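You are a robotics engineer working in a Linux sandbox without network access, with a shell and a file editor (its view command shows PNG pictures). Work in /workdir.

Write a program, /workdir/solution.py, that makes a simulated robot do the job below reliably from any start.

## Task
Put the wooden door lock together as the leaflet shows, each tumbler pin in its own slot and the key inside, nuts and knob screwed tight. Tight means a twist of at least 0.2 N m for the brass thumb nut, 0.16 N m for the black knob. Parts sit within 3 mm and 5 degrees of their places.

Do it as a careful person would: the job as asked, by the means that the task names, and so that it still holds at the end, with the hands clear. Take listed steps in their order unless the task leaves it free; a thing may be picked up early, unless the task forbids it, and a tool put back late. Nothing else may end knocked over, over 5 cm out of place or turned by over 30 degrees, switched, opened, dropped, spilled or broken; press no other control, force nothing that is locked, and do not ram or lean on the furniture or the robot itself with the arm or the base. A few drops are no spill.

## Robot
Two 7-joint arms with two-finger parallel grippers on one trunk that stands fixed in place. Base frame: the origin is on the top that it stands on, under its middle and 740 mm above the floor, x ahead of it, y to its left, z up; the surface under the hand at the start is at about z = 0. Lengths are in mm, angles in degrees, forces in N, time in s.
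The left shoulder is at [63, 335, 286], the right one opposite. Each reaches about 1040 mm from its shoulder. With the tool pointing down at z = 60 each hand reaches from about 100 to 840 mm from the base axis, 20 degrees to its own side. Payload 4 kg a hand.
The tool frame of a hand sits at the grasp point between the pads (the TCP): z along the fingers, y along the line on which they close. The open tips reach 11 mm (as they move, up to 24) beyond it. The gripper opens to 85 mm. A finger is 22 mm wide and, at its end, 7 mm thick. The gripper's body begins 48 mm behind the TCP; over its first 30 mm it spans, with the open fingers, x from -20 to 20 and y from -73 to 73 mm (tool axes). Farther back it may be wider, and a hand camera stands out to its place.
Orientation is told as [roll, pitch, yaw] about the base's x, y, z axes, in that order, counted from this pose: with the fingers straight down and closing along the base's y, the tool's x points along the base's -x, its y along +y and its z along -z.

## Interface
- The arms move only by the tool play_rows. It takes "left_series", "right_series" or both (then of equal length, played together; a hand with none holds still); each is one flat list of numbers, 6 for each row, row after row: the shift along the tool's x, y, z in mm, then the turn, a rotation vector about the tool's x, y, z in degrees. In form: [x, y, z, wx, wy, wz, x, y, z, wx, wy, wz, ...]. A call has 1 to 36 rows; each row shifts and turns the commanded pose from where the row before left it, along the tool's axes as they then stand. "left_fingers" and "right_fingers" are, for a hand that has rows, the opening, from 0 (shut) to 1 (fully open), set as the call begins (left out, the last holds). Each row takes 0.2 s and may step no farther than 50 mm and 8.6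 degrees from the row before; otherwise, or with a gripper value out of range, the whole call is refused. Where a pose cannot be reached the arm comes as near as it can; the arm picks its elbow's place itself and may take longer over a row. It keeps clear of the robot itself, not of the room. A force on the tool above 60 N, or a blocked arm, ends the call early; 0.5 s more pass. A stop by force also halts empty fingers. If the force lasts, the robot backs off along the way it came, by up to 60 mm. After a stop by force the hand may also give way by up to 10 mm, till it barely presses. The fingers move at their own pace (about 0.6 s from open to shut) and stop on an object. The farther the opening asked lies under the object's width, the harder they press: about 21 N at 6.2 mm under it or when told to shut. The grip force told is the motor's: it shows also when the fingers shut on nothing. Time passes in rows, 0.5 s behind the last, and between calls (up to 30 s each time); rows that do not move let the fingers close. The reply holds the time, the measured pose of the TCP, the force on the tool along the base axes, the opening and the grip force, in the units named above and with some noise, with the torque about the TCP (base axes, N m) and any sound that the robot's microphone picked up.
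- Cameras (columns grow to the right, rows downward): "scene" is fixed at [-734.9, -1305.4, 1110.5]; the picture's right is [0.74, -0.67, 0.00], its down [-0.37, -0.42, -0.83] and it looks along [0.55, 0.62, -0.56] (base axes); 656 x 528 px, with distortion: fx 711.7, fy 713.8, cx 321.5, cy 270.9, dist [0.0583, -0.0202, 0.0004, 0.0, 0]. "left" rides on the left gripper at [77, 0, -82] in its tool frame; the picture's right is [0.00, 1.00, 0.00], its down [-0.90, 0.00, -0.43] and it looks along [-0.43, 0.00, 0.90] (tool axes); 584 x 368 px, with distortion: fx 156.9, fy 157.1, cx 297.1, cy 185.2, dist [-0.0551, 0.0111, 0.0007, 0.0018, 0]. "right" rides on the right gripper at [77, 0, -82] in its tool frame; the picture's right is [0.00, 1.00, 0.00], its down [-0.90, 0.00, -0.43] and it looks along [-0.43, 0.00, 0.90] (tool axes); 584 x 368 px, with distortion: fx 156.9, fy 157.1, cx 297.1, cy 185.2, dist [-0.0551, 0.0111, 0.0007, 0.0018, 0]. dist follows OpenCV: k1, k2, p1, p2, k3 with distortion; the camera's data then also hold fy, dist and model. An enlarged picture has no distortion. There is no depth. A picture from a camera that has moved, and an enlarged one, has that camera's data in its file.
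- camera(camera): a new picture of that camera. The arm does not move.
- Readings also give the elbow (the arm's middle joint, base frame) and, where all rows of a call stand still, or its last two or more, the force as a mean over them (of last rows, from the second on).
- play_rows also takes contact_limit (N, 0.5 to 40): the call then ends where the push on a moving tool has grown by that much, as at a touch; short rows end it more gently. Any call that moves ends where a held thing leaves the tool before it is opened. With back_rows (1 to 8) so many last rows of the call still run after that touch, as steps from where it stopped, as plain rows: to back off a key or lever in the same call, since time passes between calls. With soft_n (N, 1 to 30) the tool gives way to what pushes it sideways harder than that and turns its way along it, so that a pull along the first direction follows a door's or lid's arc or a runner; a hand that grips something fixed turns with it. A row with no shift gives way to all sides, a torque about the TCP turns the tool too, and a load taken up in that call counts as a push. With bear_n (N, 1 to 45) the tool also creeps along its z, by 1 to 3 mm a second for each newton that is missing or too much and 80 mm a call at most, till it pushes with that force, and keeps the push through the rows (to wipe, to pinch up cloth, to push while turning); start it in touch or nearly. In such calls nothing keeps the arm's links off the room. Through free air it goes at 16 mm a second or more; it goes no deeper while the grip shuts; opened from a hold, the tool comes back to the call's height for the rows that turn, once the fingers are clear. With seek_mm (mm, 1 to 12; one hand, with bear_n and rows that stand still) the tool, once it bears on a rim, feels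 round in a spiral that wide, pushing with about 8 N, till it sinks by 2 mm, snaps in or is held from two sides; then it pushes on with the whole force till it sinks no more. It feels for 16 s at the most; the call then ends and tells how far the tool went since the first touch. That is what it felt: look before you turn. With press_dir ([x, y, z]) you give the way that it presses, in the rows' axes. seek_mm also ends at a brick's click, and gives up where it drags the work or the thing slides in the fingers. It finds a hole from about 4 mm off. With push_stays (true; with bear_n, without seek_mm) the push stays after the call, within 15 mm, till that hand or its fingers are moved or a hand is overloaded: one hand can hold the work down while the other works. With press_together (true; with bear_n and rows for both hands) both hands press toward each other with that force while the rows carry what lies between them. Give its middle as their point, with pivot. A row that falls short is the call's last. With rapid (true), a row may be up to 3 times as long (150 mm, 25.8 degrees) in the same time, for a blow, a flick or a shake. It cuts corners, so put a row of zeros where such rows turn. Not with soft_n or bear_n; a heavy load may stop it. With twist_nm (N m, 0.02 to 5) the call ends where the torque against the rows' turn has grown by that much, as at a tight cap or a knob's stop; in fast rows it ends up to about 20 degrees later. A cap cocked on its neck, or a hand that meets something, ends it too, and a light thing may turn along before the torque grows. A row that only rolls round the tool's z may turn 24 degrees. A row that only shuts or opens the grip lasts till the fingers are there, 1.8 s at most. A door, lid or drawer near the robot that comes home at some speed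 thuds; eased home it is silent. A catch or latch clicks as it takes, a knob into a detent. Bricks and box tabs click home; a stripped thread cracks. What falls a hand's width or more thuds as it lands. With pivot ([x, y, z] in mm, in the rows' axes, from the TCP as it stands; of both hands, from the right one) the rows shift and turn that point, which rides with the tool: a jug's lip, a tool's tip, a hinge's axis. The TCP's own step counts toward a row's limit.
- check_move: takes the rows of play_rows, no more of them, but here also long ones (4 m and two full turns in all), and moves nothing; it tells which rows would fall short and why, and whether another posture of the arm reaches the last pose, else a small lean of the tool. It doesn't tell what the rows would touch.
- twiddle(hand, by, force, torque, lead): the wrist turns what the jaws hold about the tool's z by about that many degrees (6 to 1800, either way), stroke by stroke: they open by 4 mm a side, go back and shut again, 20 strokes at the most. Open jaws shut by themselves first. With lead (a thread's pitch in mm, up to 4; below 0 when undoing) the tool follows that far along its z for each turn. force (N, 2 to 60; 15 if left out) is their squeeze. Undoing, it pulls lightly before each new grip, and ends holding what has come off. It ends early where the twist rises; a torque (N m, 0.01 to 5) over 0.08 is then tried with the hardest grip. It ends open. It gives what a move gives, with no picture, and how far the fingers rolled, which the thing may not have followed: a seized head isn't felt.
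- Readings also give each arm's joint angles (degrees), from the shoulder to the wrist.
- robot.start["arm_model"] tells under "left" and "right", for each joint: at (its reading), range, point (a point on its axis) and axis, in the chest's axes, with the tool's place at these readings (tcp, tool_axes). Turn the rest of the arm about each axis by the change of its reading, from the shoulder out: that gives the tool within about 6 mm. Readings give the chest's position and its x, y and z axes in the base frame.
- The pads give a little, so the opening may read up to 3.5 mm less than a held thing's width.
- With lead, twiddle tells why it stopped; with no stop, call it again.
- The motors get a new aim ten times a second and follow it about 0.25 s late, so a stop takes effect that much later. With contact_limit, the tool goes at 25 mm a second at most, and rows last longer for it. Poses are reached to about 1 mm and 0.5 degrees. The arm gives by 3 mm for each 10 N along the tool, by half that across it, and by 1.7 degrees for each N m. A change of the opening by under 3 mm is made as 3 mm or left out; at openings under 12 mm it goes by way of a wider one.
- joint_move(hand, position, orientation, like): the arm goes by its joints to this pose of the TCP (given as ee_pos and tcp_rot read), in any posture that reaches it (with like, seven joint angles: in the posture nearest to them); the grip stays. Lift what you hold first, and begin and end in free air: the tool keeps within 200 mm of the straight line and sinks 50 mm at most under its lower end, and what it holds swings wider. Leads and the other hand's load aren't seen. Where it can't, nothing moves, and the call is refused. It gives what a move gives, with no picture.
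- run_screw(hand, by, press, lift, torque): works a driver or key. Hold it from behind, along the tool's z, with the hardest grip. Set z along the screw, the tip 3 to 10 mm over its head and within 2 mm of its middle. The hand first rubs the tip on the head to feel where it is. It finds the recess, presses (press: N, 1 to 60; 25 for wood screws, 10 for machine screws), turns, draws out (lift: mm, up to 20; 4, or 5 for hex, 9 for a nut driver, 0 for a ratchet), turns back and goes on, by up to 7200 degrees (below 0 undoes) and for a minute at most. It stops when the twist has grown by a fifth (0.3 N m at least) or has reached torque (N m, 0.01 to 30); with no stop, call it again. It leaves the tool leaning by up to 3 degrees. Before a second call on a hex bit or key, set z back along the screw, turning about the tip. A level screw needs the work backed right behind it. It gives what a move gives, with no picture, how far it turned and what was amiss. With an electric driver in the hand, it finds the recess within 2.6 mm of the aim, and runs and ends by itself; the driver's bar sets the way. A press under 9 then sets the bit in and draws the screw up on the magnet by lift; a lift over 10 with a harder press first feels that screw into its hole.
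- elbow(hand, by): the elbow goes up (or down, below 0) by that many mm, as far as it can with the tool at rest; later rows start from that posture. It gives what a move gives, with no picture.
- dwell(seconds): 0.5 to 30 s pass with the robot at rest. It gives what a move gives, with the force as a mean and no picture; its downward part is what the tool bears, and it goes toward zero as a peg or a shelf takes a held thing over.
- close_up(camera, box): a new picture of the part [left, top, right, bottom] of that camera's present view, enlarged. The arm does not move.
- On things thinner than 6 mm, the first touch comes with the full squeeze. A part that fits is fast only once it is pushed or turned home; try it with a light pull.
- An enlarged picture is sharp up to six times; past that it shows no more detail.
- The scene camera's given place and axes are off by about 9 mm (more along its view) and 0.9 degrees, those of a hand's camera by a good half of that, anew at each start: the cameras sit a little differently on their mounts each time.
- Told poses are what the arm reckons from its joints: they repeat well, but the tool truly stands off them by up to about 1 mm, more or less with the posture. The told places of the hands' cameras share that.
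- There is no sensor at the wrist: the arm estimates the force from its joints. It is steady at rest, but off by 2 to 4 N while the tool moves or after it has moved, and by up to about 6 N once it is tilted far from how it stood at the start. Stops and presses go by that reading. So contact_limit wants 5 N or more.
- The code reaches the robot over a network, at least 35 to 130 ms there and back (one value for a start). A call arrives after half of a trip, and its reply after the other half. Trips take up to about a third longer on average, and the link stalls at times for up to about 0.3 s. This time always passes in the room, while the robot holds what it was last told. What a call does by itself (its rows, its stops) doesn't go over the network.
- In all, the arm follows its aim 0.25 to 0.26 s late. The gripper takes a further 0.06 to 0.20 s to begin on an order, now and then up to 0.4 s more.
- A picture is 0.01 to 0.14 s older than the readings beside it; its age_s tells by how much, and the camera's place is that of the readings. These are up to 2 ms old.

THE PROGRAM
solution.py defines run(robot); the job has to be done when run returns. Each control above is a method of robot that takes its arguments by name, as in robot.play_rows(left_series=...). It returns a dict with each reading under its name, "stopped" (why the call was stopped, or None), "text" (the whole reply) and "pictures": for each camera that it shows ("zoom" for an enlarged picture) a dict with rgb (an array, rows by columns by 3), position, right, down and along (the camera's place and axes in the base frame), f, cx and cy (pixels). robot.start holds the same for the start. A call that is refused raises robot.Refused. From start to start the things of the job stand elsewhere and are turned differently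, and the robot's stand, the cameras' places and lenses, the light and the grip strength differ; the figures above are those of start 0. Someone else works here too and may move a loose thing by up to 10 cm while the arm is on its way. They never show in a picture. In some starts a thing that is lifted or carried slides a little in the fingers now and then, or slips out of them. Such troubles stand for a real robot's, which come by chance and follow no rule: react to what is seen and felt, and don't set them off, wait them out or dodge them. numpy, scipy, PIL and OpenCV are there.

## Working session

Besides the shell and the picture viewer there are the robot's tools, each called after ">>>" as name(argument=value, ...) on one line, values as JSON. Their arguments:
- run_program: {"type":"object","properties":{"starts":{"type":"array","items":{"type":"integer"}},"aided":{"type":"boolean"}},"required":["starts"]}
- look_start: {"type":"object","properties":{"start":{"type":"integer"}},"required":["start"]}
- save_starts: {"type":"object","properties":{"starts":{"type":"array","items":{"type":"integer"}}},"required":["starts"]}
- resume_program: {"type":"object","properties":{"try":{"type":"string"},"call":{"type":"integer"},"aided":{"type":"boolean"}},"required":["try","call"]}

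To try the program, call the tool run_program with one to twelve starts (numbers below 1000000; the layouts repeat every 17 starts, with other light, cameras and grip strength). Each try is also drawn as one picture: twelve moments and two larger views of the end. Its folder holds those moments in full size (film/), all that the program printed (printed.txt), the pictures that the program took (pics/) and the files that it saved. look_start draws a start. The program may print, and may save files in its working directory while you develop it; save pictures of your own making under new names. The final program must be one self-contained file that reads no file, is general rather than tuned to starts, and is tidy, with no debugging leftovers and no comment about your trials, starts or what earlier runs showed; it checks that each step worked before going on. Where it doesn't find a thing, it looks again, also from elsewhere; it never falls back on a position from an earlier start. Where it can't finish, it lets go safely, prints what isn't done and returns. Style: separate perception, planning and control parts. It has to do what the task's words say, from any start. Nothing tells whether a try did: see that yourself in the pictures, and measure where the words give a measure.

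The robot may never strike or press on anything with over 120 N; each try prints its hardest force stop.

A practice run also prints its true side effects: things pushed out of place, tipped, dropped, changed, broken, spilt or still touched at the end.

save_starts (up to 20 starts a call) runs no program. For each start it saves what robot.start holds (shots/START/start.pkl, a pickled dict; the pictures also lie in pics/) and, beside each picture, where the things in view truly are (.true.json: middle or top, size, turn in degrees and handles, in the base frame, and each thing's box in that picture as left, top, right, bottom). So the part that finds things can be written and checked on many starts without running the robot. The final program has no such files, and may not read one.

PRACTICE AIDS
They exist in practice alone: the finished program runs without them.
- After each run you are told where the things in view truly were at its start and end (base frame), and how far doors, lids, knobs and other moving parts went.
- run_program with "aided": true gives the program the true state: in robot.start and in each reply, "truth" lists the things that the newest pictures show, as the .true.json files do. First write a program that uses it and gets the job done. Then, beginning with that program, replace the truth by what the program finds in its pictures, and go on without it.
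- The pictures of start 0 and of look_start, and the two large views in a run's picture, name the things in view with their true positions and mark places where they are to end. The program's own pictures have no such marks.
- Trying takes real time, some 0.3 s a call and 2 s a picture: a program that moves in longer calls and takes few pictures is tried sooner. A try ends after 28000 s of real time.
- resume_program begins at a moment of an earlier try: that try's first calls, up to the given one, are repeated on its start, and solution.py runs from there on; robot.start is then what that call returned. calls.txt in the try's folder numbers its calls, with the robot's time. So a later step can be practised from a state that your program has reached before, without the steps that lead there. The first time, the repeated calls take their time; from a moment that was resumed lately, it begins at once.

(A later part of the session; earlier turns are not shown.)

```bash
cd /workdir && cat src/b_perception.py | tail -n +421; cat src/c_planning.py | head -330
```

```text
def find_leaflet(pictures, lock):
    """The pose of the leaflet's face: a pale sheet that stands behind the lock. None if there is none."""
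    rim = [(x, 0, 0, 1) for x in spaced(-200, 200, 25)]
    rim += [(210 * side, y, -side, 0) for side in (1, -1) for y in spaced(10, 160, 15)]
    rim = np.array(rim, float)
    pairs = np.stack([np.c_[rim[:, :2] + way * 7 * rim[:, 2:], np.zeros(len(rim))] for way in (1, -1)])
    places = grid(np.arange(-400, 401, 8.0), np.arange(130, 420, 6.0), [0.0]) @ lock[:3, :3].T
    best, best_score = None, 0.2 * len(rim)
    for yaw in range(-14, 15, 2):
        face = lock @ spin(Z, yaw) @ LEAFLET_LEAN
        score = np.zeros(len(places))
        for picture in pictures:
            pixels = picture.project(places[:, None] + carry(face, pairs.reshape(-1, 3)))
            inside, outside = np.split(sample(picture.tone.min(2), pixels), 2, axis=1)
            framed = np.logical_and(*np.split(((pixels > 0) & (pixels < picture.lens.size)).all(2), 2, axis=1))
            score += (framed * np.clip((inside - outside) / 40, -1, 1)).sum(1) / len(pictures)
        if score.max() > best_score:
            best, best_score = shift(*places[score.argmax()]) @ face, score.max()
    return best


def sight_leaflet(guess, pictures):
    """The leaflet's face more exactly, near a guessed pose."""
    seen = fit(SHEET, guess, pictures, (30, 30, 2, 1, 0.3, 10), (14, 8, 4, 2, 1), frame=guess @ inv(LEAFLET_LEAN))
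    return levelled(seen.pose) @ LEAFLET_LEAN if seen.support > LIKELY else guess


def solve_mount(camera, views):
    """The camera's place on the tool and the lock's pose that best explain (picture, lock as seen) pairs."""
    marks = grid([-130, 0, 130], [-80, 0, 80], [15, 50])
    seen = [carry(inv(picture.eye) @ lock, marks) for picture, lock in views]
    first = views[0][1]
    level = shift(*first[:2, 3]) @ spin(Z, heading(first))
    spread = np.array([6, 6, 6, 0.7, 0.7, 0.7, 30, 30, 0.2, 0.03, 0.03, 10])

    def unpack(values):
        return camera.told_mount @ from_twist(values[:6]), level @ from_twist(values[6:])

    def misfits(values):
        mount, lock = unpack(values)
        local = [carry(inv(picture.tool @ mount) @ lock, marks) for picture, _ in views]
        return np.array([a[:, :2] - b[:, :2] * a[:, 2:] / b[:, 2:] for a, b in zip(local, seen)])

    return unpack(least_squares(lambda v: np.r_[misfits(v).ravel(), v / spread], np.zeros(12), x_scale=spread).x)


# ======================================================================================
# Planning
# ======================================================================================

TOOL_DOWN = spin(Y, 180)
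CAMERA_PLACE = np.array([77.0, 0.0, -82.0])
SIGHT_LINE = np.array([-0.17, 0.0, 0.985])
TILTS = (0, 12, -12, 25, -25, 35, 45, 55, 63)
HOVER = 65.0
CLEAR_OF_STUDS = 92.0
TALLEST_PART = 35.0
FAR_STRETCH = 685.0

# A way for a hand to get at a part: the part's pose, the tool's pose on it, how far the fingers open,
# the height and posture from which the tool comes down, and how far it can turn the part to each side.
Access = namedtuple("Access", "cost pose hold opening rise posture sweep")
# A move of a part by one hand, to its seat or, if that is None, to another place on the bench.
# With no `put`, the part is only turned where it lies.
Transfer = namedtuple("Transfer", "cost side part width pick put seat")


@dataclass(eq=False)
class Grasp:
    """A hand, its tool's pose in a part's frame, and the part's width between the fingers."""
    side: str
    hold: np.ndarray
    width: float
    cost: float


class Kinematics:
    """One arm's joints: where they put the tool and the links, and which angles reach a pose."""

    UPPER_ARM, FOREARM, HAND = 420.8, 314.3, 309.5
    LIMITS = np.array([170, 122, 170, 143, 170, 113, 166])
    LINK_RADIUS = 46.0

    def __init__(self, start, side):
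        model, chest = start["arm_model"][side], shift(*start["chest position"])
        chest[:3, :3] = np.transpose(start["chest axes"])
        self.sign = 1 if side == "left" else -1
        self.rest = np.array(model["at"], float)
        self.pivots = carry(chest, model["point"])
        self.axes = np.array(model["axis"]) @ chest[:3, :3].T
        self.axes /= norm(self.axes, axis=1, keepdims=True)
        self.tool = chest @ shift(*model["tcp"])
        self.tool[:3, :3] = Rotation.from_matrix(chest[:3, :3] @ np.transpose(model["tool_axes"])).as_matrix()
        self.shoulder = carry(chest, (60.0, 330.0 * self.sign, 0.0))

    def chain(self, joints):
        """The tool's pose, and each joint's pivot and axis."""
        pose, pivots, axes = np.eye(4), [], []
        for pivot, axis, angle in zip(self.pivots, self.axes, joints - self.rest):
            pivots.append(carry(pose, pivot))
            axes.append(pose[:3, :3] @ axis)
            step = spin(axis, angle)
            step[:3, 3] = pivot - step[:3, :3] @ pivot
            pose = pose @ step
        return pose @ self.tool, np.array(pivots), np.array(axes)

    def forward(self, joints):
        return self.chain(joints)[0]

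    def body(self, joints):
        """Points along the middle of the arm from the shoulder on; the last three are in the hand."""
        tool, pivots, _ = self.chain(joints)
        knots = [self.shoulder, pivots[3], carry(tool, -self.HAND * Z), carry(tool, -175 * Z)]
        links = [np.linspace(a, b, n + 1)[1:] for a, b, n in zip(knots, knots[1:], (9, 7, 3))]
        return np.concatenate(links + [carry(tool, [(0, 0, -100), (70, 0, -120), (0, 0, -30)])])

    def follow(self, joints, tool):
        """The joints after the least change that brings the tool to a nearby pose."""
        for _ in range(2):
            now, pivots, axes = self.chain(joints)
            error = np.r_[place_of(tool) - place_of(now), to_twist(tool @ inv(now))[3:]]
            slopes = np.r_[np.radians(np.cross(axes, place_of(now) - pivots)).T, axes.T]
            joints = joints + slopes.T @ np.linalg.solve(slopes @ slopes.T + 1e-4 * np.eye(6), error)
        return joints

    def stretch(self, tool):
        return norm(carry(tool, -self.HAND * Z) - self.shoulder)

    def reaches(self, tool):
        return 258 < self.stretch(tool) < 724

    def overreach(self, tool):
        """The level shift towards the shoulder that would ease a stretched arm."""
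        way = (self.shoulder - carry(tool, -self.HAND * Z)) * (1, 1, 0)
        return way / norm(way) * max(0.0, self.stretch(tool) - FAR_STRETCH)

    def inverse(self, tool, swivel=0.0):
        """Joint angles with the elbow up, or swung aside by `swivel`. None if they are out of range."""
        if not self.reaches(tool):
            return None
        line, length = carry(tool, -self.HAND * Z) - self.shoulder, self.stretch(tool)
        way = line / length
        up = spin(way, swivel)[:3, :3] @ (Z - way * way[2]) / np.hypot(*way[:2])
        along = (self.UPPER_ARM ** 2 - self.FOREARM ** 2 + length ** 2) / (2 * length)
        elbow = along * way + np.sqrt(self.UPPER_ARM ** 2 - along ** 2) * up
        ahead = 1 if elbow[:2] @ line[:2] >= 0 else -1
        q1 = np.degrees(np.arctan2(ahead * elbow[1], ahead * elbow[0]))
        q2 = ahead * np.degrees(np.arccos(elbow[2] / self.UPPER_ARM))
        frame = (spin(Z, q1) @ spin(Y, q2))[:3, :3]
        forearm = frame.T @ (line - elbow) / self.FOREARM
        q3, q4 = np.degrees([np.arctan2(forearm[1], forearm[0]), np.arccos(forearm[2])])
        wrist = (frame @ (spin(Z, q3) @ spin(Y, q4))[:3, :3]).T @ tool[:3, :3] * (-1, -1, 1)
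        q5, q6, q7 = np.degrees([np.arctan2(wrist[1, 2], wrist[0, 2]), np.arccos(np.clip(wrist[2, 2], -1, 1)),
                                 np.arctan2(wrist[2, 1], -wrist[2, 0])])
        if abs(q5) > 120:
            q5, q6, q7 = wrap(q5 + 180), -q6, wrap(q7 + 180)
        joints = np.array([-self.sign * q1, q2, self.sign * q3, q4, self.sign * q5, q6, self.sign * q7])
        return joints if (np.abs(joints) < self.LIMITS).all() else None

    def raised(self, joints, height):
        """The arm tipped up at the shoulder, so that its wrist rises by about that much."""
        angle = min(np.degrees(height / self.stretch(self.forward(joints))), 45.0)
        return np.clip(joints + angle * np.array([0, -1, 0, 0, 0, 1, 0]), -self.LIMITS, self.LIMITS)


@functools.lru_cache(maxsize=None)
def hand_skin(opening):
    return np.r_[hand_shape(opening).skin, CAMERA_CASE.skin]


def clearance(points, obstacles, cap=40.0, floor=0.0):
    """The least distance from the points to the floor and the (shape, pose) obstacles, up to `cap`."""
    least = min(cap, points[:, 2].min() - floor)
    low, high = points.min(0) - cap, points.max(0) + cap
    for shape, pose in obstacles:
        corners = carry(pose, shape.corners)
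        if (corners.min(0) < high).all() and (corners.max(0) > low).all():
            local = carry(inv(pose), points)
            near = ((local > shape.low - max(least, 0)) & (local < shape.high + max(least, 0))).all(1)
            if near.any():
                least = min(least, shape.distance(local[near]).min())
    return least


class Room:
    """What an arm has to keep clear of: things that stand about, the trunk and the other arm."""

    def __init__(self, kinematics, things, other_arm):
        self.kinematics, self.things, self.other_arm = kinematics, things, other_arm

    def hand_clearance(self, tool, opening, load=None, floor=0.0):
        """How free the hand is, and the points of its load, given in the tool's frame."""
        points = hand_skin(round(opening))
        return clearance(carry(tool, points if load is None else np.r_[points, load]), self.things + TRUNK, floor=floor)

    def arm_clearance(self, joints):
        body, radius = self.kinematics.body(joints), self.kinematics.LINK_RADIUS
        apart = norm(body[:, None] - self.other_arm, axis=2).min() - 2 * radius - 50
        return min(apart, min(clearance(body[:-3], self.things, 90), clearance(body[4:-3], TRUNK, 90)) - radius)

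    def gap_for_fingers(self, tool, opening, things):
        """Like hand_clearance, but for narrow places, where thin things count too."""
        hand, back = hand_shape(round(opening)), inv(tool)
        near = [carry(back @ pose, shape.skin) for shape, pose in things
                if shape.radius < 300 and shape.distance(carry(inv(pose), [place_of(tool)]))[0] < 110]
        gap = clearance(carry(tool, hand_skin(round(opening))), things + TRUNK, 12)
        return min([gap] + [hand.distance(points[norm(points, axis=1) < 120]).min(initial=gap) for points in near])

    def way_up(self, tool, rise, opening, load=None):
        """The pose to which the hand rises by up to so much. A stretched arm is drawn in as far as there is room."""
        def gaps(step):
            return np.array([self.hand_clearance(shift(*k * step) @ tool, opening, load) for k in spaced(0, 1, 0.125)])

        while rise > 15 and clearance(carry(lifted(tool, rise), hand_skin(round(opening))), TRUNK) < 5:
            rise -= 5
        inward, needed = self.kinematics.overreach(lifted(tool, rise)), np.minimum(gaps(rise * Z), 12) - 0.3
        share = next(share for share in (1, 0.6, 0.3, 0) if (gaps(rise * Z + share * inward) > needed).all())
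        return shift(*rise * Z + share * inward) @ tool

    def within_limits(self, joints, tool):
        return (self.kinematics.reaches(tool) and (np.abs(joints) < self.kinematics.LIMITS).all()
                and self.arm_clearance(joints) > 12)

    def access(self, kind, grasp, pose, rise, extras, turning=False):
        """How the hand comes straight down to hold a part at this pose, or None if it can't."""
        tool, hover = pose @ grasp.hold, lifted(pose @ grasp.hold, rise)
        posture = self.posture(hover) if self.kinematics.reaches(tool) else None
        if posture is None:
            return None
        low = self.kinematics.follow(self.kinematics.follow(posture, lifted(tool, rise / 2)), tool)
        if not self.within_limits(low, tool) or self.hand_clearance(hover, min(grasp.width + extras[0], 85)) < 8:
            return None
        things = self.things + [(kind.shape, pose)]
        for extra in extras:
            opening = min(grasp.width + extra, 85)
            gap = min(self.gap_for_fingers(lifted(tool, up), opening, things) for up in (0, 12, 30))
            if gap > min(1.9, extra / 2 - 0.4) and clearance(carry(tool, hand_skin(round(opening))), TRUNK[:1], 12) > 1.9:
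                break
        else:
            return None
        stretch = self.kinematics.stretch(tool)
        cost = (extras[0] - extra) / 4 + max(0, stretch - FAR_STRETCH, 290 - stretch) / 8 + max(0, abs(low[6]) - 120) / 15
        sweep = None
        if turning:
            sweep = [self.sweep(low, tool, place_of(pose), opening, way) for way in (1, -1)]
            if min(sweep) < 24:
                return None
            cost += 4000 / sum(sweep)
        return Access(cost + grasp.cost, pose, grasp.hold, opening, rise, posture, sweep)

    def sweep(self, joints, tool, point, opening, way):
        """How far the tool can turn about the upright through a point, anticlockwise for way = 1."""
        for angle in range(12, 121, 12):
            turned = about(point, way * angle) @ tool
            joints = self.kinematics.follow(joints, turned)
            if not self.within_limits(joints, turned) or self.hand_clearance(turned, opening) < 1.9:
                return angle - 12
        return angle

    def posture(self, tool):
        """Joint angles that put the tool there with the arm's links clear, or None."""
        if self.kinematics.reaches(tool):
            for swivel in (0, 12, -12, 25, -25, 40, -40):
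                joints = self.kinematics.inverse(tool, swivel)
                if joints is not None and self.arm_clearance(joints) > 15:
                    return joints
        return None

    def parking(self, keep_from):
        """A high posture close to the shoulder, as far from the given points as the room allows."""
        def worth(joints):
            gap = norm(keep_from[:, :2] - self.kinematics.forward(joints)[:2, 3], axis=1).min()
            return min(self.arm_clearance(joints), 25) * 100 + min(gap, 320) - 0.3 * abs(joints[0])

        return max((np.array([-outward, -5, 0, 95, 0, 90, 0.0]) for outward in (-15, 0, 20, 40, 60, 80)), key=worth)

    def viewpoints(self, target, distance, joints_now, yaws=range(0, 360, 30), aside=0.0):
        """Postures from which the camera has the target in clear view, as (cost, posture), the cheapest first."""
        outward = np.cross(target - self.kinematics.shoulder, Z)
        found, patch = [], target + grid([-30, 0, 30], [-30, 0, 30], [10])
        for slant in (0, 20, -15, 35, 50):
            for yaw in yaws:
                tool = spin(outward / norm(outward), slant) @ spin(Z, yaw) @ TOOL_DOWN
                tool[:3, 3] = target - tool[:3, :3] @ (distance * SIGHT_LINE + CAMERA_PLACE + aside * Y)
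                joints = self.posture(tool)
                if joints is not None and self.hand_clearance(tool, 85) > 30:
                    eye = carry(tool, CAMERA_PLACE)
                    hidden = np.any([shape.hides(carry(inv(pose), eye), carry(inv(pose), patch))
                                     for shape, pose in self.things + TRUNK if shape.radius > 200], 0).mean()
                    found.append((abs(slant) / 4 + np.abs(joints - joints_now).max() / 20 + 30 * hidden, joints))
            if slant != 0 and any(cost < 12 for cost, _ in found):
                break
        return sorted(found, key=lambda option: option[0])


class Router:
    """Finds ways between two postures that keep an arm, its hand and the hand's load clear of a room."""

    MARGIN = 15.0
    SCATTER = np.array([30, 25, 20, 25, 20, 25, 60])

    def __init__(self, room, start, goal, opening, load=None):
        self.room, self.start, self.goal, self.opening, self.load = room, start, goal, opening, load
        self.ends = [(end, min(self.gap(end), self.MARGIN) - 1) for end in (start, goal)]
        self.random = np.random.default_rng()

    def gap(self, joints):
        tool = self.room.kinematics.forward(joints)
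        return min(self.room.arm_clearance(joints), self.room.hand_clearance(tool, self.opening, self.load, TALLEST_PART))

    def is_clear(self, joints):
        """Near an end of the way that is in a narrow place, less than the usual margin will do."""
        narrow = min(gap + 0.25 * np.abs(joints - end).max() for end, gap in self.ends)
        return self.gap(joints) > min(self.MARGIN, narrow)

    def advance(self, a, b):
        """The farthest posture to which the arm gets on the straight way from a to b."""
        path = np.linspace(a, b, int(np.abs((b - a) * (1, 1, 1, 1, 0.6, 0.6, 0.3)).max() / 2) + 2)[1:]
        return [a, *itertools.takewhile(self.is_clear, path)][-1]

    def joins(self, a, b):
        return self.is_clear((a + b) / 2) and np.allclose(self.advance(a, b), b)

    def ways(self):
        """Lists of postures that lead to the goal: plain ways first, then searched ones."""
        lift, start, goal = self.room.kinematics.raised, self.start, self.goal
        plain = [[goal]] + [[lift((start + goal) / 2, height), goal] for height in (50, 110)]
        for height in (60, 130, 220):
            up, down = lift(start, height), lift(goal, height)
            plain += [[up, goal], [down, goal], [up, down, goal]]
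        plain = (way for way in plain if all(map(self.joins, [start] + way, way)))
        searched = (self.shortened(way)[1:] for _ in range(4) if (way := self.search()))
        for way in itertools.chain(plain, searched):
            yield [stop for a, b in zip([start] + way, way) for stop in self.divided(a, b)]

    def divided(self, a, b):
        """The stops from a to b, such that the tool neither strays nor sinks too far for one move by the joints."""
        places = np.array([place_of(self.room.kinematics.forward(joints)) for joints in np.linspace(a, b, 9)])
        chord = np.linspace(places[0], places[-1], 9)
        if norm(places - chord, axis=1).max() < 150 and places[:, 2].min() > chord[:, 2].min() - 35:
            return [b]
        return self.divided(a, (a + b) / 2) + self.divided((a + b) / 2, b)

    def search(self):
        """Grow a tree of clear ways from each end till the two meet. None if they don't."""
        def grow(tree, target):
            branch = min(tree, key=lambda branch: norm((branch[-1] - target) / self.SCATTER))
            reached = self.advance(branch[-1], target)
            if reached is not branch[-1]:
                tree.append(branch + [reached])
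                return tree[-1]
            return None

        trees, limits = ([[self.start]], [[self.goal]]), self.room.kinematics.LIMITS - 2
        for turn in range(300):
            mine, other = trees[turn % 2], trees[1 - turn % 2]
            near = mine[self.random.integers(len(mine))][-1]
            target = near + self.random.normal(size=7) * self.SCATTER * self.random.uniform(0.1, 1)
            branch = grow(mine, np.clip(target, -limits, limits))
            meeting = branch and grow(other, branch[-1])
            if meeting and np.allclose(meeting[-1], branch[-1]):
                return (branch + meeting[-2::-1])[::1 - 2 * (turn % 2)]
        return None

    def shortened(self, way):
        """The way without the postures that can be skipped."""
        if len(way) < 3:
            return way
        onward = next((i for i in range(len(way) - 1, 1, -1) if self.joins(way[0], way[i])), 1)
        return way[:1] + self.shortened(way[onward:])


def about(point, angle):
    """A turn about the upright through a point."""
```

```bash
cd /workdir && cat src/c_planning.py | tail -n +331; cat src/d_control.py
```

```text
    return shift(*point) @ spin(Z, angle) @ shift(*-np.asarray(point))


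def hold_pose(grip, yaw, tilt):
    """The tool's pose in a part's frame, leaning about the closing line with the camera's side up."""
    tip = finger_reach(grip.width)
    pads = spin(Z, yaw) @ TOOL_DOWN @ spin(Y, tilt) @ shift(0, 0, 5 - tip)
    return shift(grip.x, grip.y, grip.floor - carry(pads, [(11, 0, tip), (-11, 0, tip)])[:, 2].min()) @ pads


def rolling_holds(kind, pose, rest):
    """Ways to pinch a part as it lies and to set it down as in `rest`, the best first.

    Each is (cost, the tool's pose in the part's frame, the width, how far the part falls when let go)."""
    ups = np.array([pose[2, :3], rest[2, :3]])
    floors = (kind.shape.skin @ ups.T).min(0)
    offsets = grid(np.arange(-14.0, 14.1), [0], np.arange(-2.0, 14.1))
    holds = []
    for pinch, sign, angle in itertools.product(kind.pinches, (1, -1), range(0, 360, 5)):
        ahead = carry(spin(pinch.axis, angle), np.roll(pinch.axis, 1))
        hold = shift(*pinch.face.mean(0))
        hold[:3, :3] = np.c_[np.cross(sign * pinch.axis, ahead), sign * pinch.axis, ahead]
        tilts = np.degrees(np.arctan2(ups @ hold[:3, 0], -ups @ ahead))
        if np.abs(ups @ pinch.axis).max() > 0.45 or tilts.min() < -42 or tilts.max() > 63:
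            continue
        corners = carry(hold, offsets[:, None] + [(11, 0, 0), (-11, 0, 0)])
        heights = (corners @ ups.T).min(1) - floors
        face = carry(inv(hold), pinch.face) - offsets[:, None]
        covered = ((np.abs(face[..., 0]) < 10) & (face[..., 2] < -1)).mean(1)
        fall = np.maximum(2.3 - heights[:, 1], 0)
        costs = np.where((heights[:, 0] > 2.3) & (covered > 0.25) & (fall < 5), 2 * fall - 20 * covered, np.inf)
        best = np.argmin(costs + norm(offsets - 4 * Z, axis=1) / 20)
        if np.isfinite(costs[best]):
            hold = hold @ shift(*offsets[best]) @ shift(0, 0, -finger_reach(pinch.width))
            holds.append((costs[best] + 20 + np.abs(tilts).max() / 8, hold, pinch.width, fall[best]))
    return sorted(holds, key=lambda option: option[0])


class Planner:
    """Chooses the hand and the grasp that bring a part to its seat, or first to a better place.

    `places` gives the poses on the bench at which the part could be set down in one of its rests."""

    OPEN_TO_TAKE, OPEN_TO_LEAVE = (20, 14, 9, 6), (10, 6, 4)

    def __init__(self, rooms, joints, part, seat, lock, places):
        self.rooms, self.joints, self.part, self.kind, self.seat = rooms, joints, part, part.kind, seat
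        self.goal = lock @ seat.pose
        self.places = functools.cache(lambda index: places(part, self.kind.rests[index]))
        self.grasps = [Grasp(side, hold_pose(grip, yaw, tilt), grip.width, abs(tilt) / 8)
                       for tilt in TILTS for side in rooms for grip in self.kind.grips for yaw in grip.yaws]
        self.taking, self.seating = functools.cache(self.taking), functools.cache(self.seating)

    def best_access(self, grasp, pose, rise, extras, turning=False):
        """The best way for a grasp, among the turns that leave the part looking the same."""
        room, turned = self.rooms[grasp.side], []
        for turn in self.kind.turns if lean(pose) < 25 else (0,):
            joints = room.kinematics.inverse(pose @ spin(Z, turn) @ grasp.hold)
            if joints is not None:
                turned.append((abs(joints[6]) / 60, turn))
        options, out_of_sight = [], carry(inv(grasp.hold), self.kind.shape.middle)[0] < -20
        for effort, turn in sorted(turned):
            access = room.access(self.kind, grasp, pose @ spin(Z, turn), rise, extras, turning)
            if access:
                options.append(access._replace(cost=access.cost + effort + 2 * out_of_sight))
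                if len(options) == (2 if turning else 4):
                    break
        return cheapest(options)

    def taking(self, grasp):
        upright = self.part.pose[2, 2] > 0.8
        return self.best_access(grasp, self.part.pose, self.rise(), self.OPEN_TO_TAKE) if upright else None

    def seating(self, grasp):
        rise = CLEAR_OF_STUDS - self.goal[2, 3]
        return self.best_access(grasp, self.goal, rise, self.OPEN_TO_LEAVE, self.seat.thread is not None)

    def rise(self):
        """How far the part is lifted to come free."""
        bottom = carry(self.part.pose, self.kind.shape.skin)[:, 2].min()
        return HOVER if bottom < 5 else max(40.0, CLEAR_OF_STUDS - bottom)

    def transfer(self, grasp, pick, put, seat=None, onward=0.0):
        travel = np.abs(self.joints[grasp.side] - pick.posture).max() + np.abs(pick.posture - put.posture).max()
        return Transfer(pick.cost + put.cost + travel / 60 + onward, grasp.side, self.part, grasp.width, pick, put, seat)

    def direct(self):
        """The best transfer straight to the seat, or None."""
        options = []
        for grasp in self.grasps:
            if all(2 * grasp.cost < option.cost for option in options) and self.taking(grasp) and self.seating(grasp):
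                options.append(self.transfer(grasp, self.taking(grasp), self.seating(grasp), self.seat))
        return cheapest(options)

    def resumed(self):
        """The best way to get at a part that is on its thread already, or None."""
        x, y, height = np.maximum(place_of(self.part.pose) - place_of(self.goal), (-np.inf, -np.inf, 0))
        for grasp in filter(self.seating, self.grasps):
            put = self.seating(grasp)
            pick = put._replace(pose=shift(x, y, height) @ put.pose, rise=put.rise - height)
            return self.transfer(grasp, pick, put, self.seat)
        return None

    def relay(self):
        """The best transfer to a place on the bench from which the seat is in reach, or None."""
        firsts = sorted(filter(self.taking, self.grasps), key=lambda grasp: self.taking(grasp).cost)[:6]
        lasts = sorted(filter(self.seating, [grasp for grasp in self.grasps if grasp.cost < 4]),
                       key=lambda grasp: self.seating(grasp).cost)[:3]
        options = []
        for last, first in itertools.product(lasts, firsts):
            for place in self.places(0):
                put = self.best_access(first, place, HOVER, self.OPEN_TO_LEAVE[:1])
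                onward = put and self.best_access(last, place, HOVER, self.OPEN_TO_TAKE[:1])
                if onward:
                    options.append(self.transfer(first, self.taking(first), put, None, onward.cost + self.seating(last).cost))
                    if len(options) == 4:
                        break
            if options:
                break
        return cheapest(options)

    def skewed(self):
        """A transfer whose fingers come at an angle to the part and turn it into line as they shut."""
        for skew, grasp in itertools.product((12, -12, 24, -24, 36, -36) * on_bench(self.kind, self.part.pose), self.grasps):
            centre = carry(self.part.pose @ grasp.hold, finger_reach(grasp.width) * Z)
            half, whole = (about(centre, share * skew) @ self.part.pose for share in (0.5, 1))
            swept = np.concatenate([carry(pose, self.kind.shape.skin) for pose in (half, whole)]) + 5 * Z
            pick = self.best_access(grasp, whole, HOVER, (85 - grasp.width,))
            if pick and self.seating(grasp) and clearance(swept, self.rooms[grasp.side].things) > 3:
                return Transfer(pick.cost, grasp.side, self.part, grasp.width, pick, None, None)
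        return None

    def righting(self):
        """The first of the fewest transfers that stand a fallen part upright on the bench, or None."""
        return next(filter(None, (self.rolling(self.part.pose, self.rise(), steps) for steps in (1, 2, 3))), None)

    def rolling(self, pose, rise, steps):
        for index, rest in enumerate(self.kind.rests[:1 if steps == 1 else None]):
            for (cost, hold, width, fall), side in itertools.product(rolling_holds(self.kind, pose, rest), self.rooms):
                grasp = Grasp(side, hold, width, cost)
                pick = self.best_access(grasp, pose, rise, self.OPEN_TO_TAKE)
                puts = (self.best_access(grasp, lifted(place, fall), HOVER, self.OPEN_TO_LEAVE[:1])
                        for place in self.places(index) if pick)
                for put in sorted(itertools.islice(filter(None, puts), 6), key=lambda put: put.cost):
                    if steps == 1 or self.rolling(lifted(put.pose, -fall), HOVER, steps - 1):
                        return self.transfer(grasp, pick, put)
        return None


def cheapest(options):
    return min(filter(None, options), key=lambda option: option.cost, default=None)


# ======================================================================================
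# Control
# ======================================================================================

class Setback(Exception):
    """A step went wrong in a way that another try may mend."""


def pose_from_reading(position, angles):
    pose = shift(*position)
    pose[:3, :3] = Rotation.from_euler("xyz", angles, degrees=True).as_matrix() @ TOOL_DOWN[:3, :3]
    return pose


class Link:
    """The robot's controls, with its newest readings."""

    def __init__(self, robot):
        self.robot, self.readings = robot, dict(robot.start)

    def call(self, control, **arguments):
        reply = getattr(self.robot, control)(**arguments)
        self.readings.update(reply)
        heard(control, reply)  #DBG
        return reply


class Arm:
    """Moves one arm and its fingers, and takes its pictures.

    Rows count from the pose last commanded, which `aim` keeps; `tool` is the measured pose."""

    def __init__(self, link, side):
        self.link, self.side = link, side
        self.kinematics = Kinematics(link.readings, side)
        self.camera = Camera(link.robot.start["pictures"][side], self.tool)
        self.aim = self.tool

    def reading(self, name):
        return self.link.readings[f"{self.side}_{name}"]

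    @property
    def tool(self):
        return pose_from_reading(self.reading("ee_pos"), self.reading("tcp_rot"))

    @property
    def joints(self):
        return np.array(self.reading("joint angles"), float)

    @property
    def opening(self):
        return float(np.clip(self.reading("grip_width"), 0, 85))

    def picture(self, points=None):
        """The full view, or a close-up of the points."""
        if points is None:
            data = self.link.call("camera", camera=self.side)["pictures"][self.side]
        else:
            box = self.camera.box_around(self.tool, points)
            data = self.link.call("close_up", camera=self.side, box=box)["pictures"]["zoom"]
        return Picture(data, self.camera, place_of(self.tool), self.opening)

    def swing_to(self, joints, tool=None):
        """Go by the joints to a posture. Tells whether the robot took the order."""
        tool = self.kinematics.forward(joints) if tool is None else tool
        angles = Rotation.from_matrix((tool @ TOOL_DOWN)[:3, :3]).as_euler("xyz", degrees=True)
        try:
            reply = self.link.call("joint_move", hand=self.side, position=place_of(tool).tolist(),
                                   orientation=angles.tolist(), like=joints.tolist())
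        except self.link.robot.Refused:
            note("  REFUSED", self.joints, joints, sys.exc_info()[1])  #DBG
            return False
        self.aim = self.tool if reply["stopped"] else tool
        if reply["stopped"]:
            raise Setback(f"the {self.side} arm was stopped: {reply['stopped']}")
        return True

    def play(self, poses, opening=None, **limits):
        """Pass through the poses, a row for each. Gives the reason of a stop, or None."""
        if opening is not None:
            limits[f"{self.side}_fingers"] = float(np.clip(opening / 85, 0, 1))
        for first in range(0, len(poses), 36):
            chunk = [self.aim] + poses[first:first + 36]
            rows = [to_twist(inv(a) @ b) for a, b in zip(chunk, chunk[1:])]
            reply = self.link.call("play_rows", **{f"{self.side}_series": np.round(rows, 4).ravel().tolist()}, **limits)
            self.aim = chunk[-1]
            if reply["stopped"] or limits.get("twist_nm"): note("  play", self.side, reply["stopped"], self.reading("wrist_force"), self.reading("ft_torque"), self.opening)  #DBG
            if reply["stopped"]:
                self.aim = self.tool
                if "on the row's line" in reply["stopped"]:
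                    line = np.concatenate([between(a, b, 0.1, 0.1) for a, b in zip(chunk, chunk[1:])])
                    self.aim = line[norm(line[:, :3, 3] - place_of(self.tool), axis=1).argmin()]
                return reply["stopped"]
        return None

    def move(self, target, step=40.0):
        """Go straight to a pose through free air, and settle there. An arm stretched far is given time."""
        for _ in range(4):
            stopped = self.play(between(self.aim, target, step) + [target])
            if not stopped:
                return
            if "blocked" not in stopped or self.kinematics.stretch(self.tool) < FAR_STRETCH:
                break
        raise Setback(f"the {self.side} arm was stopped: {stopped}")

    def home_in(self, target):
        """Like move, but by the readings, should the commanded pose have been lost track of."""
        self.move(target)
        if norm(place_of(self.tool) - place_of(target)) > 1.3:
            note("  home_in", show(inv(target) @ self.tool))  #DBG
            self.aim = self.tool
            self.move(target)

    def feel(self, target, step=5.0, force=6.0):
        """Go slowly towards a pose. Tells whether something was in the way."""
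        stopped = self.play(between(self.aim, target, step) + [target], contact_limit=force)
        if stopped and "left the tool" in stopped:
            raise Setback(f"the {self.side} hand has lost what it held")
        return bool(stopped)

    def seek(self, width=3.0, force=8.0):
        """Bear down on a rim and feel round till what is held sinks in."""
        reply = self.link.call("play_rows", **{f"{self.side}_series": [0.0] * 12}, bear_n=force, seek_mm=width,
                               press_dir=(-self.aim[2, :3]).tolist())
        note("  seek", reply["stopped"], show(shift(*place_of(self.tool) - place_of(self.aim))), self.reading("wrist_force"), [l for l in reply["text"].split("\n") if ":" not in l[:22] or "seek" in l][:3])  #DBG
        self.aim = self.tool

    def set_fingers(self, opening):
        self.play([self.aim], opening)

    def open_wide(self):
        if self.opening < 80:
            self.set_fingers(85)

    def holds(self, width):
        return -5.0 < self.opening - width < 2.0

    def turn(self, point, angle, sink=0.0, **limits):
        """Turn clockwise about the upright through a point, sinking meanwhile.

        Gives how far the tool turned, and the reason of a stop or None."""
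        start = self.aim
        if lean(start) < 0.05 and norm(place_of(start)[:2] - point[:2]) < 0.05:
            shares = spaced(0, 1, 23.9 / abs(angle))[1:]
            stopped = self.play([start @ shift(0, 0, sink * k) @ spin(Z, angle * k) for k in shares], **limits)
        else:
            shares = spaced(0, 1, 8.5 / abs(angle))[1:]
            stopped = self.play([lifted(about(point, -angle * k) @ start, -sink * k) for k in shares], **limits)
        return angle / 2 + wrap(heading(start @ inv(self.tool)) - angle / 2), stopped


def between(start, end, step, turn=8.0):
    """Poses along the straight way from start, which is left out, to end."""
    twist = to_twist(inv(start) @ end)
    count = int(max(1, np.ceil(norm(twist[:3]) / step), np.ceil(norm(twist[3:]) / turn)))
    return [start @ from_twist(twist * (i + 1) / count) for i in range(count)]
```

```bash
cd /workdir && cat src/e_job.py | head -330
```

```text
# ======================================================================================
# The job
# ======================================================================================

class Workshop:
    """What is known of the bench, and how the arms get about in it."""

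    def __init__(self, robot):
        self.link = Link(robot)
        _LINK[:] = [self.link]  #DBG
        self.arms = {side: Arm(self.link, side) for side in ("left", "right")}
        self.parts = [Part(seat.kind) for kind in KINDS.values() for seat in SEATS if seat.kind is kind]
        self.lock = self.leaflet = None
        self.parks, self.bench = {}, []

    def other(self, arm):
        return next(other for other in self.arms.values() if other is not arm)

    def bodies(self, but=None):
        """The lock and the parts whose places are known."""
        parts = [(part.kind.shape, part.pose) for part in self.parts if part.pose is not None and part is not but]
        return [(LOCK, self.lock)] + parts

    def fixtures(self):
        """The leaflet and the wall behind it."""
        if self.leaflet is None:
            return []
        wall = carry(inv(self.lock), place_of(self.leaflet))[1] + LEAFLET_DEPTH
        return [(LEAFLET, self.leaflet), (Shape(boxes=[(-3e3, 3e3, wall, 3e3, 0, 3e3)]), self.lock)]

    def covers(self, but=None):
        """All that may hide something from a camera."""
        return self.bodies(but) + self.fixtures() + TRUNK

    def room(self, arm, but=None, parked=True):
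        """An arm's room, with the other arm parked, or else as it stands."""
        other = self.other(arm)
        body = other.kinematics.body(self.parks[other] if parked else other.joints)
        return Room(arm.kinematics, self.bodies(but) + self.fixtures(), body)

    def note_place(self, part, pose):
        threaded = any(on_stud(seat, pose, self.lock) for seat in SEATS if seat.kind is part.kind)
        part.pose = shift(*place_of(pose)) if threaded else settled(part.kind, pose)
        if on_bench(part.kind, part.pose):
            self.bench.append(carry(part.pose, part.kind.shape.corners)[:, :2])

    def put_in(self, part, seat):
        part.pose, part.seat = self.lock @ seat.pose, seat

    def free_places(self, part, rest):
        """Poses on bare bench where a part could be set down as in `rest`, those near the lock first."""
        bench = Delaunay(np.concatenate(self.bench + [carry(self.lock, LOCK.corners)[:, :2]]))
        spots = carry(self.lock, sorted(grid(np.arange(-520, 421, 40), np.arange(-210, 271, 40), [0]), key=norm))
        yaws = [0] if part.kind.turns == ROUND and lean(rest) < 25 else range(0, 360, 45)
        things, places = self.covers(part), []
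        for spot, yaw in itertools.product(spots[bench.find_simplex(spots[:, :2]) >= 0], yaws):
            pose = shift(*spot) @ spin(Z, heading(self.lock) + yaw) @ rest
            points = carry(pose, part.kind.shape.skin)
            if (bench.find_simplex(points[:, :2]) >= 0).all() and clearance(points, things, floor=-np.inf) >= 40:
                places.append(pose)
        return places

    def travel(self, arm, joints, tool=None, load=None):
        """Take the arm to a posture along a clear way. `tool` is the exact pose to end in."""
        if tool is not None:
            joints = arm.kinematics.follow(joints, tool)
        for _ in range(3):
            for way in Router(self.room(arm, parked=False), arm.joints, joints, arm.opening, load).ways():
                stops = [(stop, None) for stop in way[:-1]] + [(way[-1], tool)]
                if len(way) > 2: note("  way", len(way))  #DBG
                reached = len(list(itertools.takewhile(lambda stop: arm.swing_to(*stop), stops)))
                if reached == len(stops):
                    return
                if reached:
                    break
        raise Setback(f"the {arm.side} arm finds no clear way")

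    def is_parked(self, arm):
        return np.abs(arm.joints - self.parks[arm])[:6].max() < 8

    def park(self, arm):
        if not self.is_parked(arm):
            self.travel(arm, np.r_[self.parks[arm][:6], np.clip(arm.joints[6], -100, 100)])

    def send(self, arm, joints, tool=None):
        """Get the other arm out of the way, and this one to a posture."""
        self.park(self.other(arm))
        self.travel(arm, joints, tool)


class Scout:
    """Takes the cameras about to find the lock and its parts."""

    SURVEYS = ((0, 0, 0), (-110, -70, 0), (110, 70, 0))

    def __init__(self, shop):
        self.shop = shop

    def get_bearings(self):
        """Find the lock and the leaflet roughly, and choose where each arm is out of the way."""
        shop = self.shop
        for _ in range(4):
            pictures = [arm.picture() for arm in shop.arms.values()]
            rough = [find_lock([picture]) for picture in pictures]
            seen = best_of(find_lock([arm.picture(surroundings(LOCK, seen.pose, 40))])
                           for arm, seen in zip(shop.arms.values(), rough) if seen.support)
            note("lock", seen.support and show(seen.pose), seen.support)  #DBG
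            if seen.support > LIKELY:
                shop.lock = levelled(seen.pose)
                shop.leaflet = find_leaflet(pictures, shop.lock)
            if shop.leaflet is not None:
                break
            for arm in shop.arms.values():
                arm.move(lifted(arm.aim @ spin(Z, -np.sign(arm.joints[6] * arm.kinematics.sign) * 60), 25))
        if shop.lock is None:
            raise Setback("the lock's base is nowhere to be seen")
        for arm in shop.arms.values():
            shop.parks[arm] = shop.room(arm, parked=False).parking(carry(shop.lock, LOCK.corners))

    def calibrate(self, arm):
        """Measure where the camera sits on the hand, by looking at the lock from several sides."""
        shop, views = self.shop, []
        wrists = np.sign(arm.joints[6]) * np.array([135, 45, -45, -135, -90, 0, 90])
        for wrist, (distance, aside) in zip(wrists, itertools.cycle(((290, 90), (240, -90), (290, -90), (240, 90)))):
            self.take_stand(carry(shop.lock, LOCK.middle), distance, [arm], wrist, aside)
            picture = arm.picture(surroundings(LOCK, shop.lock))
            seen = find_lock([picture])
            seen = fit(LOCK, seen.pose, [picture], UNBOUND) if seen.support else seen
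            note("view", seen.support)  #DBG
            if seen.support > SURE:
                views.append((picture, seen.pose))
            if len(views) == 4:
                break
        if len(views) < 2:
            raise Setback(f"the {arm.side} camera can't make out the lock")
        arm.camera.mount, shop.lock = solve_mount(arm.camera, views)
        note("MOUNT", show(inv(arm.camera.told_mount) @ arm.camera.mount), show(shop.lock))  #DBG

    def stands(self, target, distance, arms, wrist=None, aside=0.0):
        """Where a camera sees the target from, as (cost, arm, posture); if asked, with the wrist so turned."""
        options, every_yaw = [], range(0, 360, 30)
        for arm, yaws in itertools.product(arms, [every_yaw] if wrist is None else [[yaw] for yaw in every_yaw]):
            for cost, joints in self.shop.room(arm).viewpoints(target, distance, arm.joints, yaws, aside)[:1]:
                cost += 6 * self.shop.is_parked(arm) + (0 if wrist is None else abs(joints[6] - wrist) / 3)
                options.append((cost, arm, joints))
        return options

    def take_stand(self, target, distance, arms=None, wrist=None, aside=0.0):
        """Bring a camera to where it sees the target. Gives its arm."""
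        options = self.stands(target, distance, arms or self.shop.arms.values(), wrist, aside)
        if not options:
            raise Setback("no camera gets a view of the place")
        _, arm, joints = min(options, key=lambda option: option[0])
        self.shop.send(arm, joints)
        arm.open_wide()
        return arm

    def look_over(self, spots, half, distance):
        """Close-ups of squares of the bench around the spots."""
        pictures, spots, arms = [], list(spots), self.shop.arms.values()
        square = grid([-half, 0, half], [-half, 0, half], [0]) @ self.shop.lock[:3, :3].T
        while options := [(*option, i) for i, spot in enumerate(spots) for option in self.stands(spot, distance, arms)]:
            _, arm, joints, i = min(options, key=lambda option: option[0])
            self.shop.send(arm, joints)
            arm.open_wide()
            view = View(arm.camera, arm.tool, arm.opening)
            seen = [k for k, spot in enumerate(spots) if k == i or (
                norm(spot[:2] - view.eye[:2, 3]) < 0.75 * distance and view.shows(spot + 0.9 * square).all())]
            pictures += [arm.picture(spots[k] + square) for k in seen]
            spots = [spot for k, spot in enumerate(spots) if k not in seen]
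        return pictures

    def survey(self, offset=SURVEYS[0], first=False):
        """Look over the whole bench for the parts whose places aren't known. At first they are all upright."""
        shop = self.shop
        pictures = self.look_over(carry(shop.lock, grid([-560, -280, 0, 290], [-110, 180], [0]) + offset), 175, 400)
        if first and shop.leaflet is not None:
            shop.leaflet = sight_leaflet(shop.leaflet, pictures)
        plan = PlanView(pictures, shop.lock, (-720, -300), (470, 400), 2.0, shop.covers())
        keep("stock", pictures, lock=shop.lock, leaflet=shop.leaflet, low=(-720, -300), high=(470, 400))  #DBG
        for part in shop.parts if first else ():
            seen = best_of(find_parts(part.kind, plan, shop.bodies(), [UPRIGHT], 10))
            note("stock", part.kind.name, seen.support and show(seen.pose), seen.support)  #DBG
            if seen.support > SURE:
                shop.note_place(part, seen.pose)
        for part in [part for part in shop.parts if part.pose is None]:
            leads = find_parts(part.kind, plan, shop.bodies(), part.kind.rests[:1 if first else None], 20)
            for lead in distinct(leads, 60, 180)[:4]:
                if part.pose is None:
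                    self.hunt(part, place_of(lead.pose), reach=70, distance=220, views=1)

    def search_view(self, arm, part, place, reach):
        """The best sighting of a part within reach of a place, from where the arm stands."""
        kind, covers, centre = part.kind, self.shop.covers(part), shift(*place[:2])
        half, view = reach + kind.shape.radius, View(arm.camera, arm.tool, arm.opening)
        count = int(np.ceil(half / max(110, 2 * kind.shape.radius)))
        steps = (2 * np.arange(count) + 1 - count) * half / count
        tile = grid([-1, 0, 1], [-1, 0, 1], [0, 0.3]) * (half / count + 10)
        tiles = [carry(centre, tile + offset) for offset in grid(steps, steps, [0])]
        pictures = [arm.picture(tile[view.shows(tile)]) for tile in tiles if view.shows(tile).sum() > 5]
        plan = PlanView(pictures, centre, (-half, -half), (half, half), 1.5 if kind.shape.radius < 30 else 2.0, covers)
        rests = kind.rests + [lifted(rest, ledge) for ledge in LEDGES for rest in kind.rests]
        sightings = []
        keep("wide", pictures, kind=kind.name, place=place, reach=reach, others=[(s.boxes, s.drums, p) for s, p in covers])  #DBG
        for lead in distinct(find_parts(kind, plan, self.shop.bodies(part), rests, 4), 5, 25)[:6]:
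            picture = arm.picture(surroundings(kind.shape, lead.pose, 20))
            seen, bench = sight_loose(kind, lead.pose, picture, covers), np.median(list(plan.bench.values()), 0)
            sightings.append(Sighting(seen.pose, seen.support * tint_match(kind, seen.pose, picture, bench)))
            note("lead", kind.name, show(lead.pose), lead.support, "->", show(seen.pose), seen.support, sightings[-1].support)  #DBG
            keep("lead", [picture], kind=kind.name, guess=lead.pose, pose=seen.pose)  #DBG
            if sightings[-1].support > CLEAR:
                break
        return best_of(sightings)

    def hunt(self, part, place, reach=170, distance=280, views=3):
        """Look for a part around a place, from one side after another."""
        part.pose, sightings, wrist = None, [], None
        for _ in range(views):
            with contextlib.suppress(Setback):
                arm = self.take_stand(place * (1, 1, 0), distance, wrist=wrist)
                sightings.append(self.search_view(arm, part, place, reach))
                wrist = arm.joints[6]
            if best_of(sightings).support > CLEAR:
                break
            wrist = wrap((wrist or 0) + 120)
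        seen = best_of(sightings)
        note("HUNT", part.kind.name, seen.support and show(seen.pose), seen.support, true_of(part.kind, place))  #DBG
        if seen.support > (LIKELY if seen.support and on_bench(part.kind, seen.pose) else SURE):
            self.shop.note_place(part, seen.pose)

    def find(self, seat):
        """The parts that could go in a seat and whose places are known, after as many looks as that takes."""
        def known():
            return [part for part in loose if part.pose is not None]

        loose = [part for part in self.shop.parts if part.kind is seat.kind and not part.seat]
        for offset in self.SURVEYS:
            if not known():
                self.survey(offset)
            if not known():
                self.hunt(loose[0], place_of(self.shop.lock), reach=220, distance=330)
        if not known():
            raise Setback(f"the {seat.kind.name} is nowhere to be seen")
        return known()

    def check_resting(self, arm, part):
        """Look at a part that the hand is about to take, and for it if it isn't as it was."""
        shop, known = self.shop, part.pose
        picture = arm.picture(surroundings(part.kind.shape, known))
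        seen = sight_loose(part.kind, known, picture, shop.covers(part))
        note("resting", part.kind.name, show(inv(known) @ seen.pose), seen.support)  #DBG
        keep("resting", [picture], kind=part.kind.name, guess=known, pose=seen.pose)  #DBG
        if seen.support < CLEAR:
            other = self.search_view(arm, part, place_of(known), 110)
            seen = other if other.support > seen.support + 0.05 else seen
        if seen.support < (LIKELY + SURE) / 2:
            raise Setback(f"the {part.kind.name} isn't where it was")
        shop.note_place(part, seen.pose)

    def check_held(self, arm, part, held, covers=()):
        """Look at the part in the hand. Gives its pose in the tool's frame."""
        shape = part.kind.shape
        near = shape.skin[norm(carry(held, shape.skin), axis=1) < 110]
        picture = arm.picture(carry(arm.tool @ held, grid(*zip(near.min(0) - 8, near.max(0) + 8))))
        seen = sight_held(part.kind, picture.tool @ held, [picture], covers)
        note("held", part.kind.name, show(shift(0, 0, -18) @ inv(picture.tool) @ seen.pose @ inv(held) @ shift(0, 0, 18)), seen.support, arm.opening)  #DBG
        keep("held", [picture], kind=part.kind.name, guess=picture.tool @ held, pose=seen.pose)  #DBG
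        if seen.support < LIKELY:
            raise Setback(f"the {part.kind.name} can't be made out in the hand")
        return inv(picture.tool) @ seen.pose

    def check_lock(self, arm, point, covers=()):
        """Where the lock stands as this arm reckons in its present posture, above all around a point."""
        shop = self.shop
        covers = [(part.kind.shape, part.pose) for part in shop.parts if part.seat] + list(covers)
        view = View(arm.camera, arm.tool, arm.opening)
        edges = carry(shop.lock, LOCK.edges_from(carry(inv(shop.lock), place_of(view.eye)))[0])
        edges = edges[view.shows(edges, covers)]
        picture = arm.picture(np.r_[[point], edges[np.argsort(norm(edges - point, axis=1))[:250]]])
        frame = shift(*point) @ spin(Z, heading(shop.lock))
        seen = fit(LOCK, shop.lock, [picture], FIXED, (2.5, 1.5, 0.8, 0.5), covers, frame)
        note("lockfit", show(inv(shop.lock) @ seen.pose), seen.support)  #DBG
        keep("lockfit", [picture], guess=shop.lock, pose=seen.pose, covers=[(s.boxes, s.drums, p) for s, p in covers])  #DBG
        return seen.pose if seen.support > LIKELY else shop.lock

    def check_seated(self, arm, part, seat, lock):
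        """Look at a part in a seat. Gives how far it is off, or None if it isn't seen there."""
        goal = lock @ seat.pose
        picture = arm.picture(surroundings(part.kind.shape, goal))
        seen = sight_seated(seat, goal, picture, self.shop.bodies(part))
        note("CHECK", part.kind.name, show(inv(goal) @ seen.pose), seen.support)  #DBG
        keep("check", [picture], kind=part.kind.name, guess=goal, pose=seen.pose)  #DBG
        return seat_error(part.kind, seen.pose, goal) if seen.support > LIKELY else None

    def review(self):
        """Look over the parts that are in and in sight. Those that are found elsewhere count as loose again."""
        shop, middle = self.shop, carry(self.shop.lock, (0, 0, 45))
        arm = self.take_stand(middle, 240)
        view, lock, doubtful = View(arm.camera, arm.tool, arm.opening), self.check_lock(arm, middle), []
        for part in [part for part in shop.parts if part.seat]:
            if view.shows(carry(part.pose, part.kind.shape.core + 2 * Z), shop.bodies(part)).mean() > 0.15:
                error = self.check_seated(arm, part, part.seat, lock)
                doubtful += [part] * (error is None or not in_seat(error))
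        for part in doubtful:
            seat, part.seat = part.seat, None
            self.hunt(part, place_of(part.pose), reach=60, distance=230)
            if part.pose is None or in_seat(seat_error(part.kind, part.pose, shop.lock @ seat.pose)):
                shop.put_in(part, seat)


class Handling:
    """One transfer of a part, from the hand's coming to its leaving."""

    def __init__(self, shop, scout, transfer):
        self.shop, self.scout, self.transfer = shop, scout, transfer
        self.arm, self.part, self.seat = shop.arms[transfer.side], transfer.part, transfer.seat
        self.held = None
        self.opening = transfer.pick.opening

    def carry_out(self):
        if not self.take():
            return
        if self.transfer.put is None:
            self.leave_squared()
        elif not self.arm.holds(self.transfer.width):
            raise Setback(f"the fingers didn't close on the {self.part.kind.name}")
        elif self.seat is None:
            self.carry_over()
```

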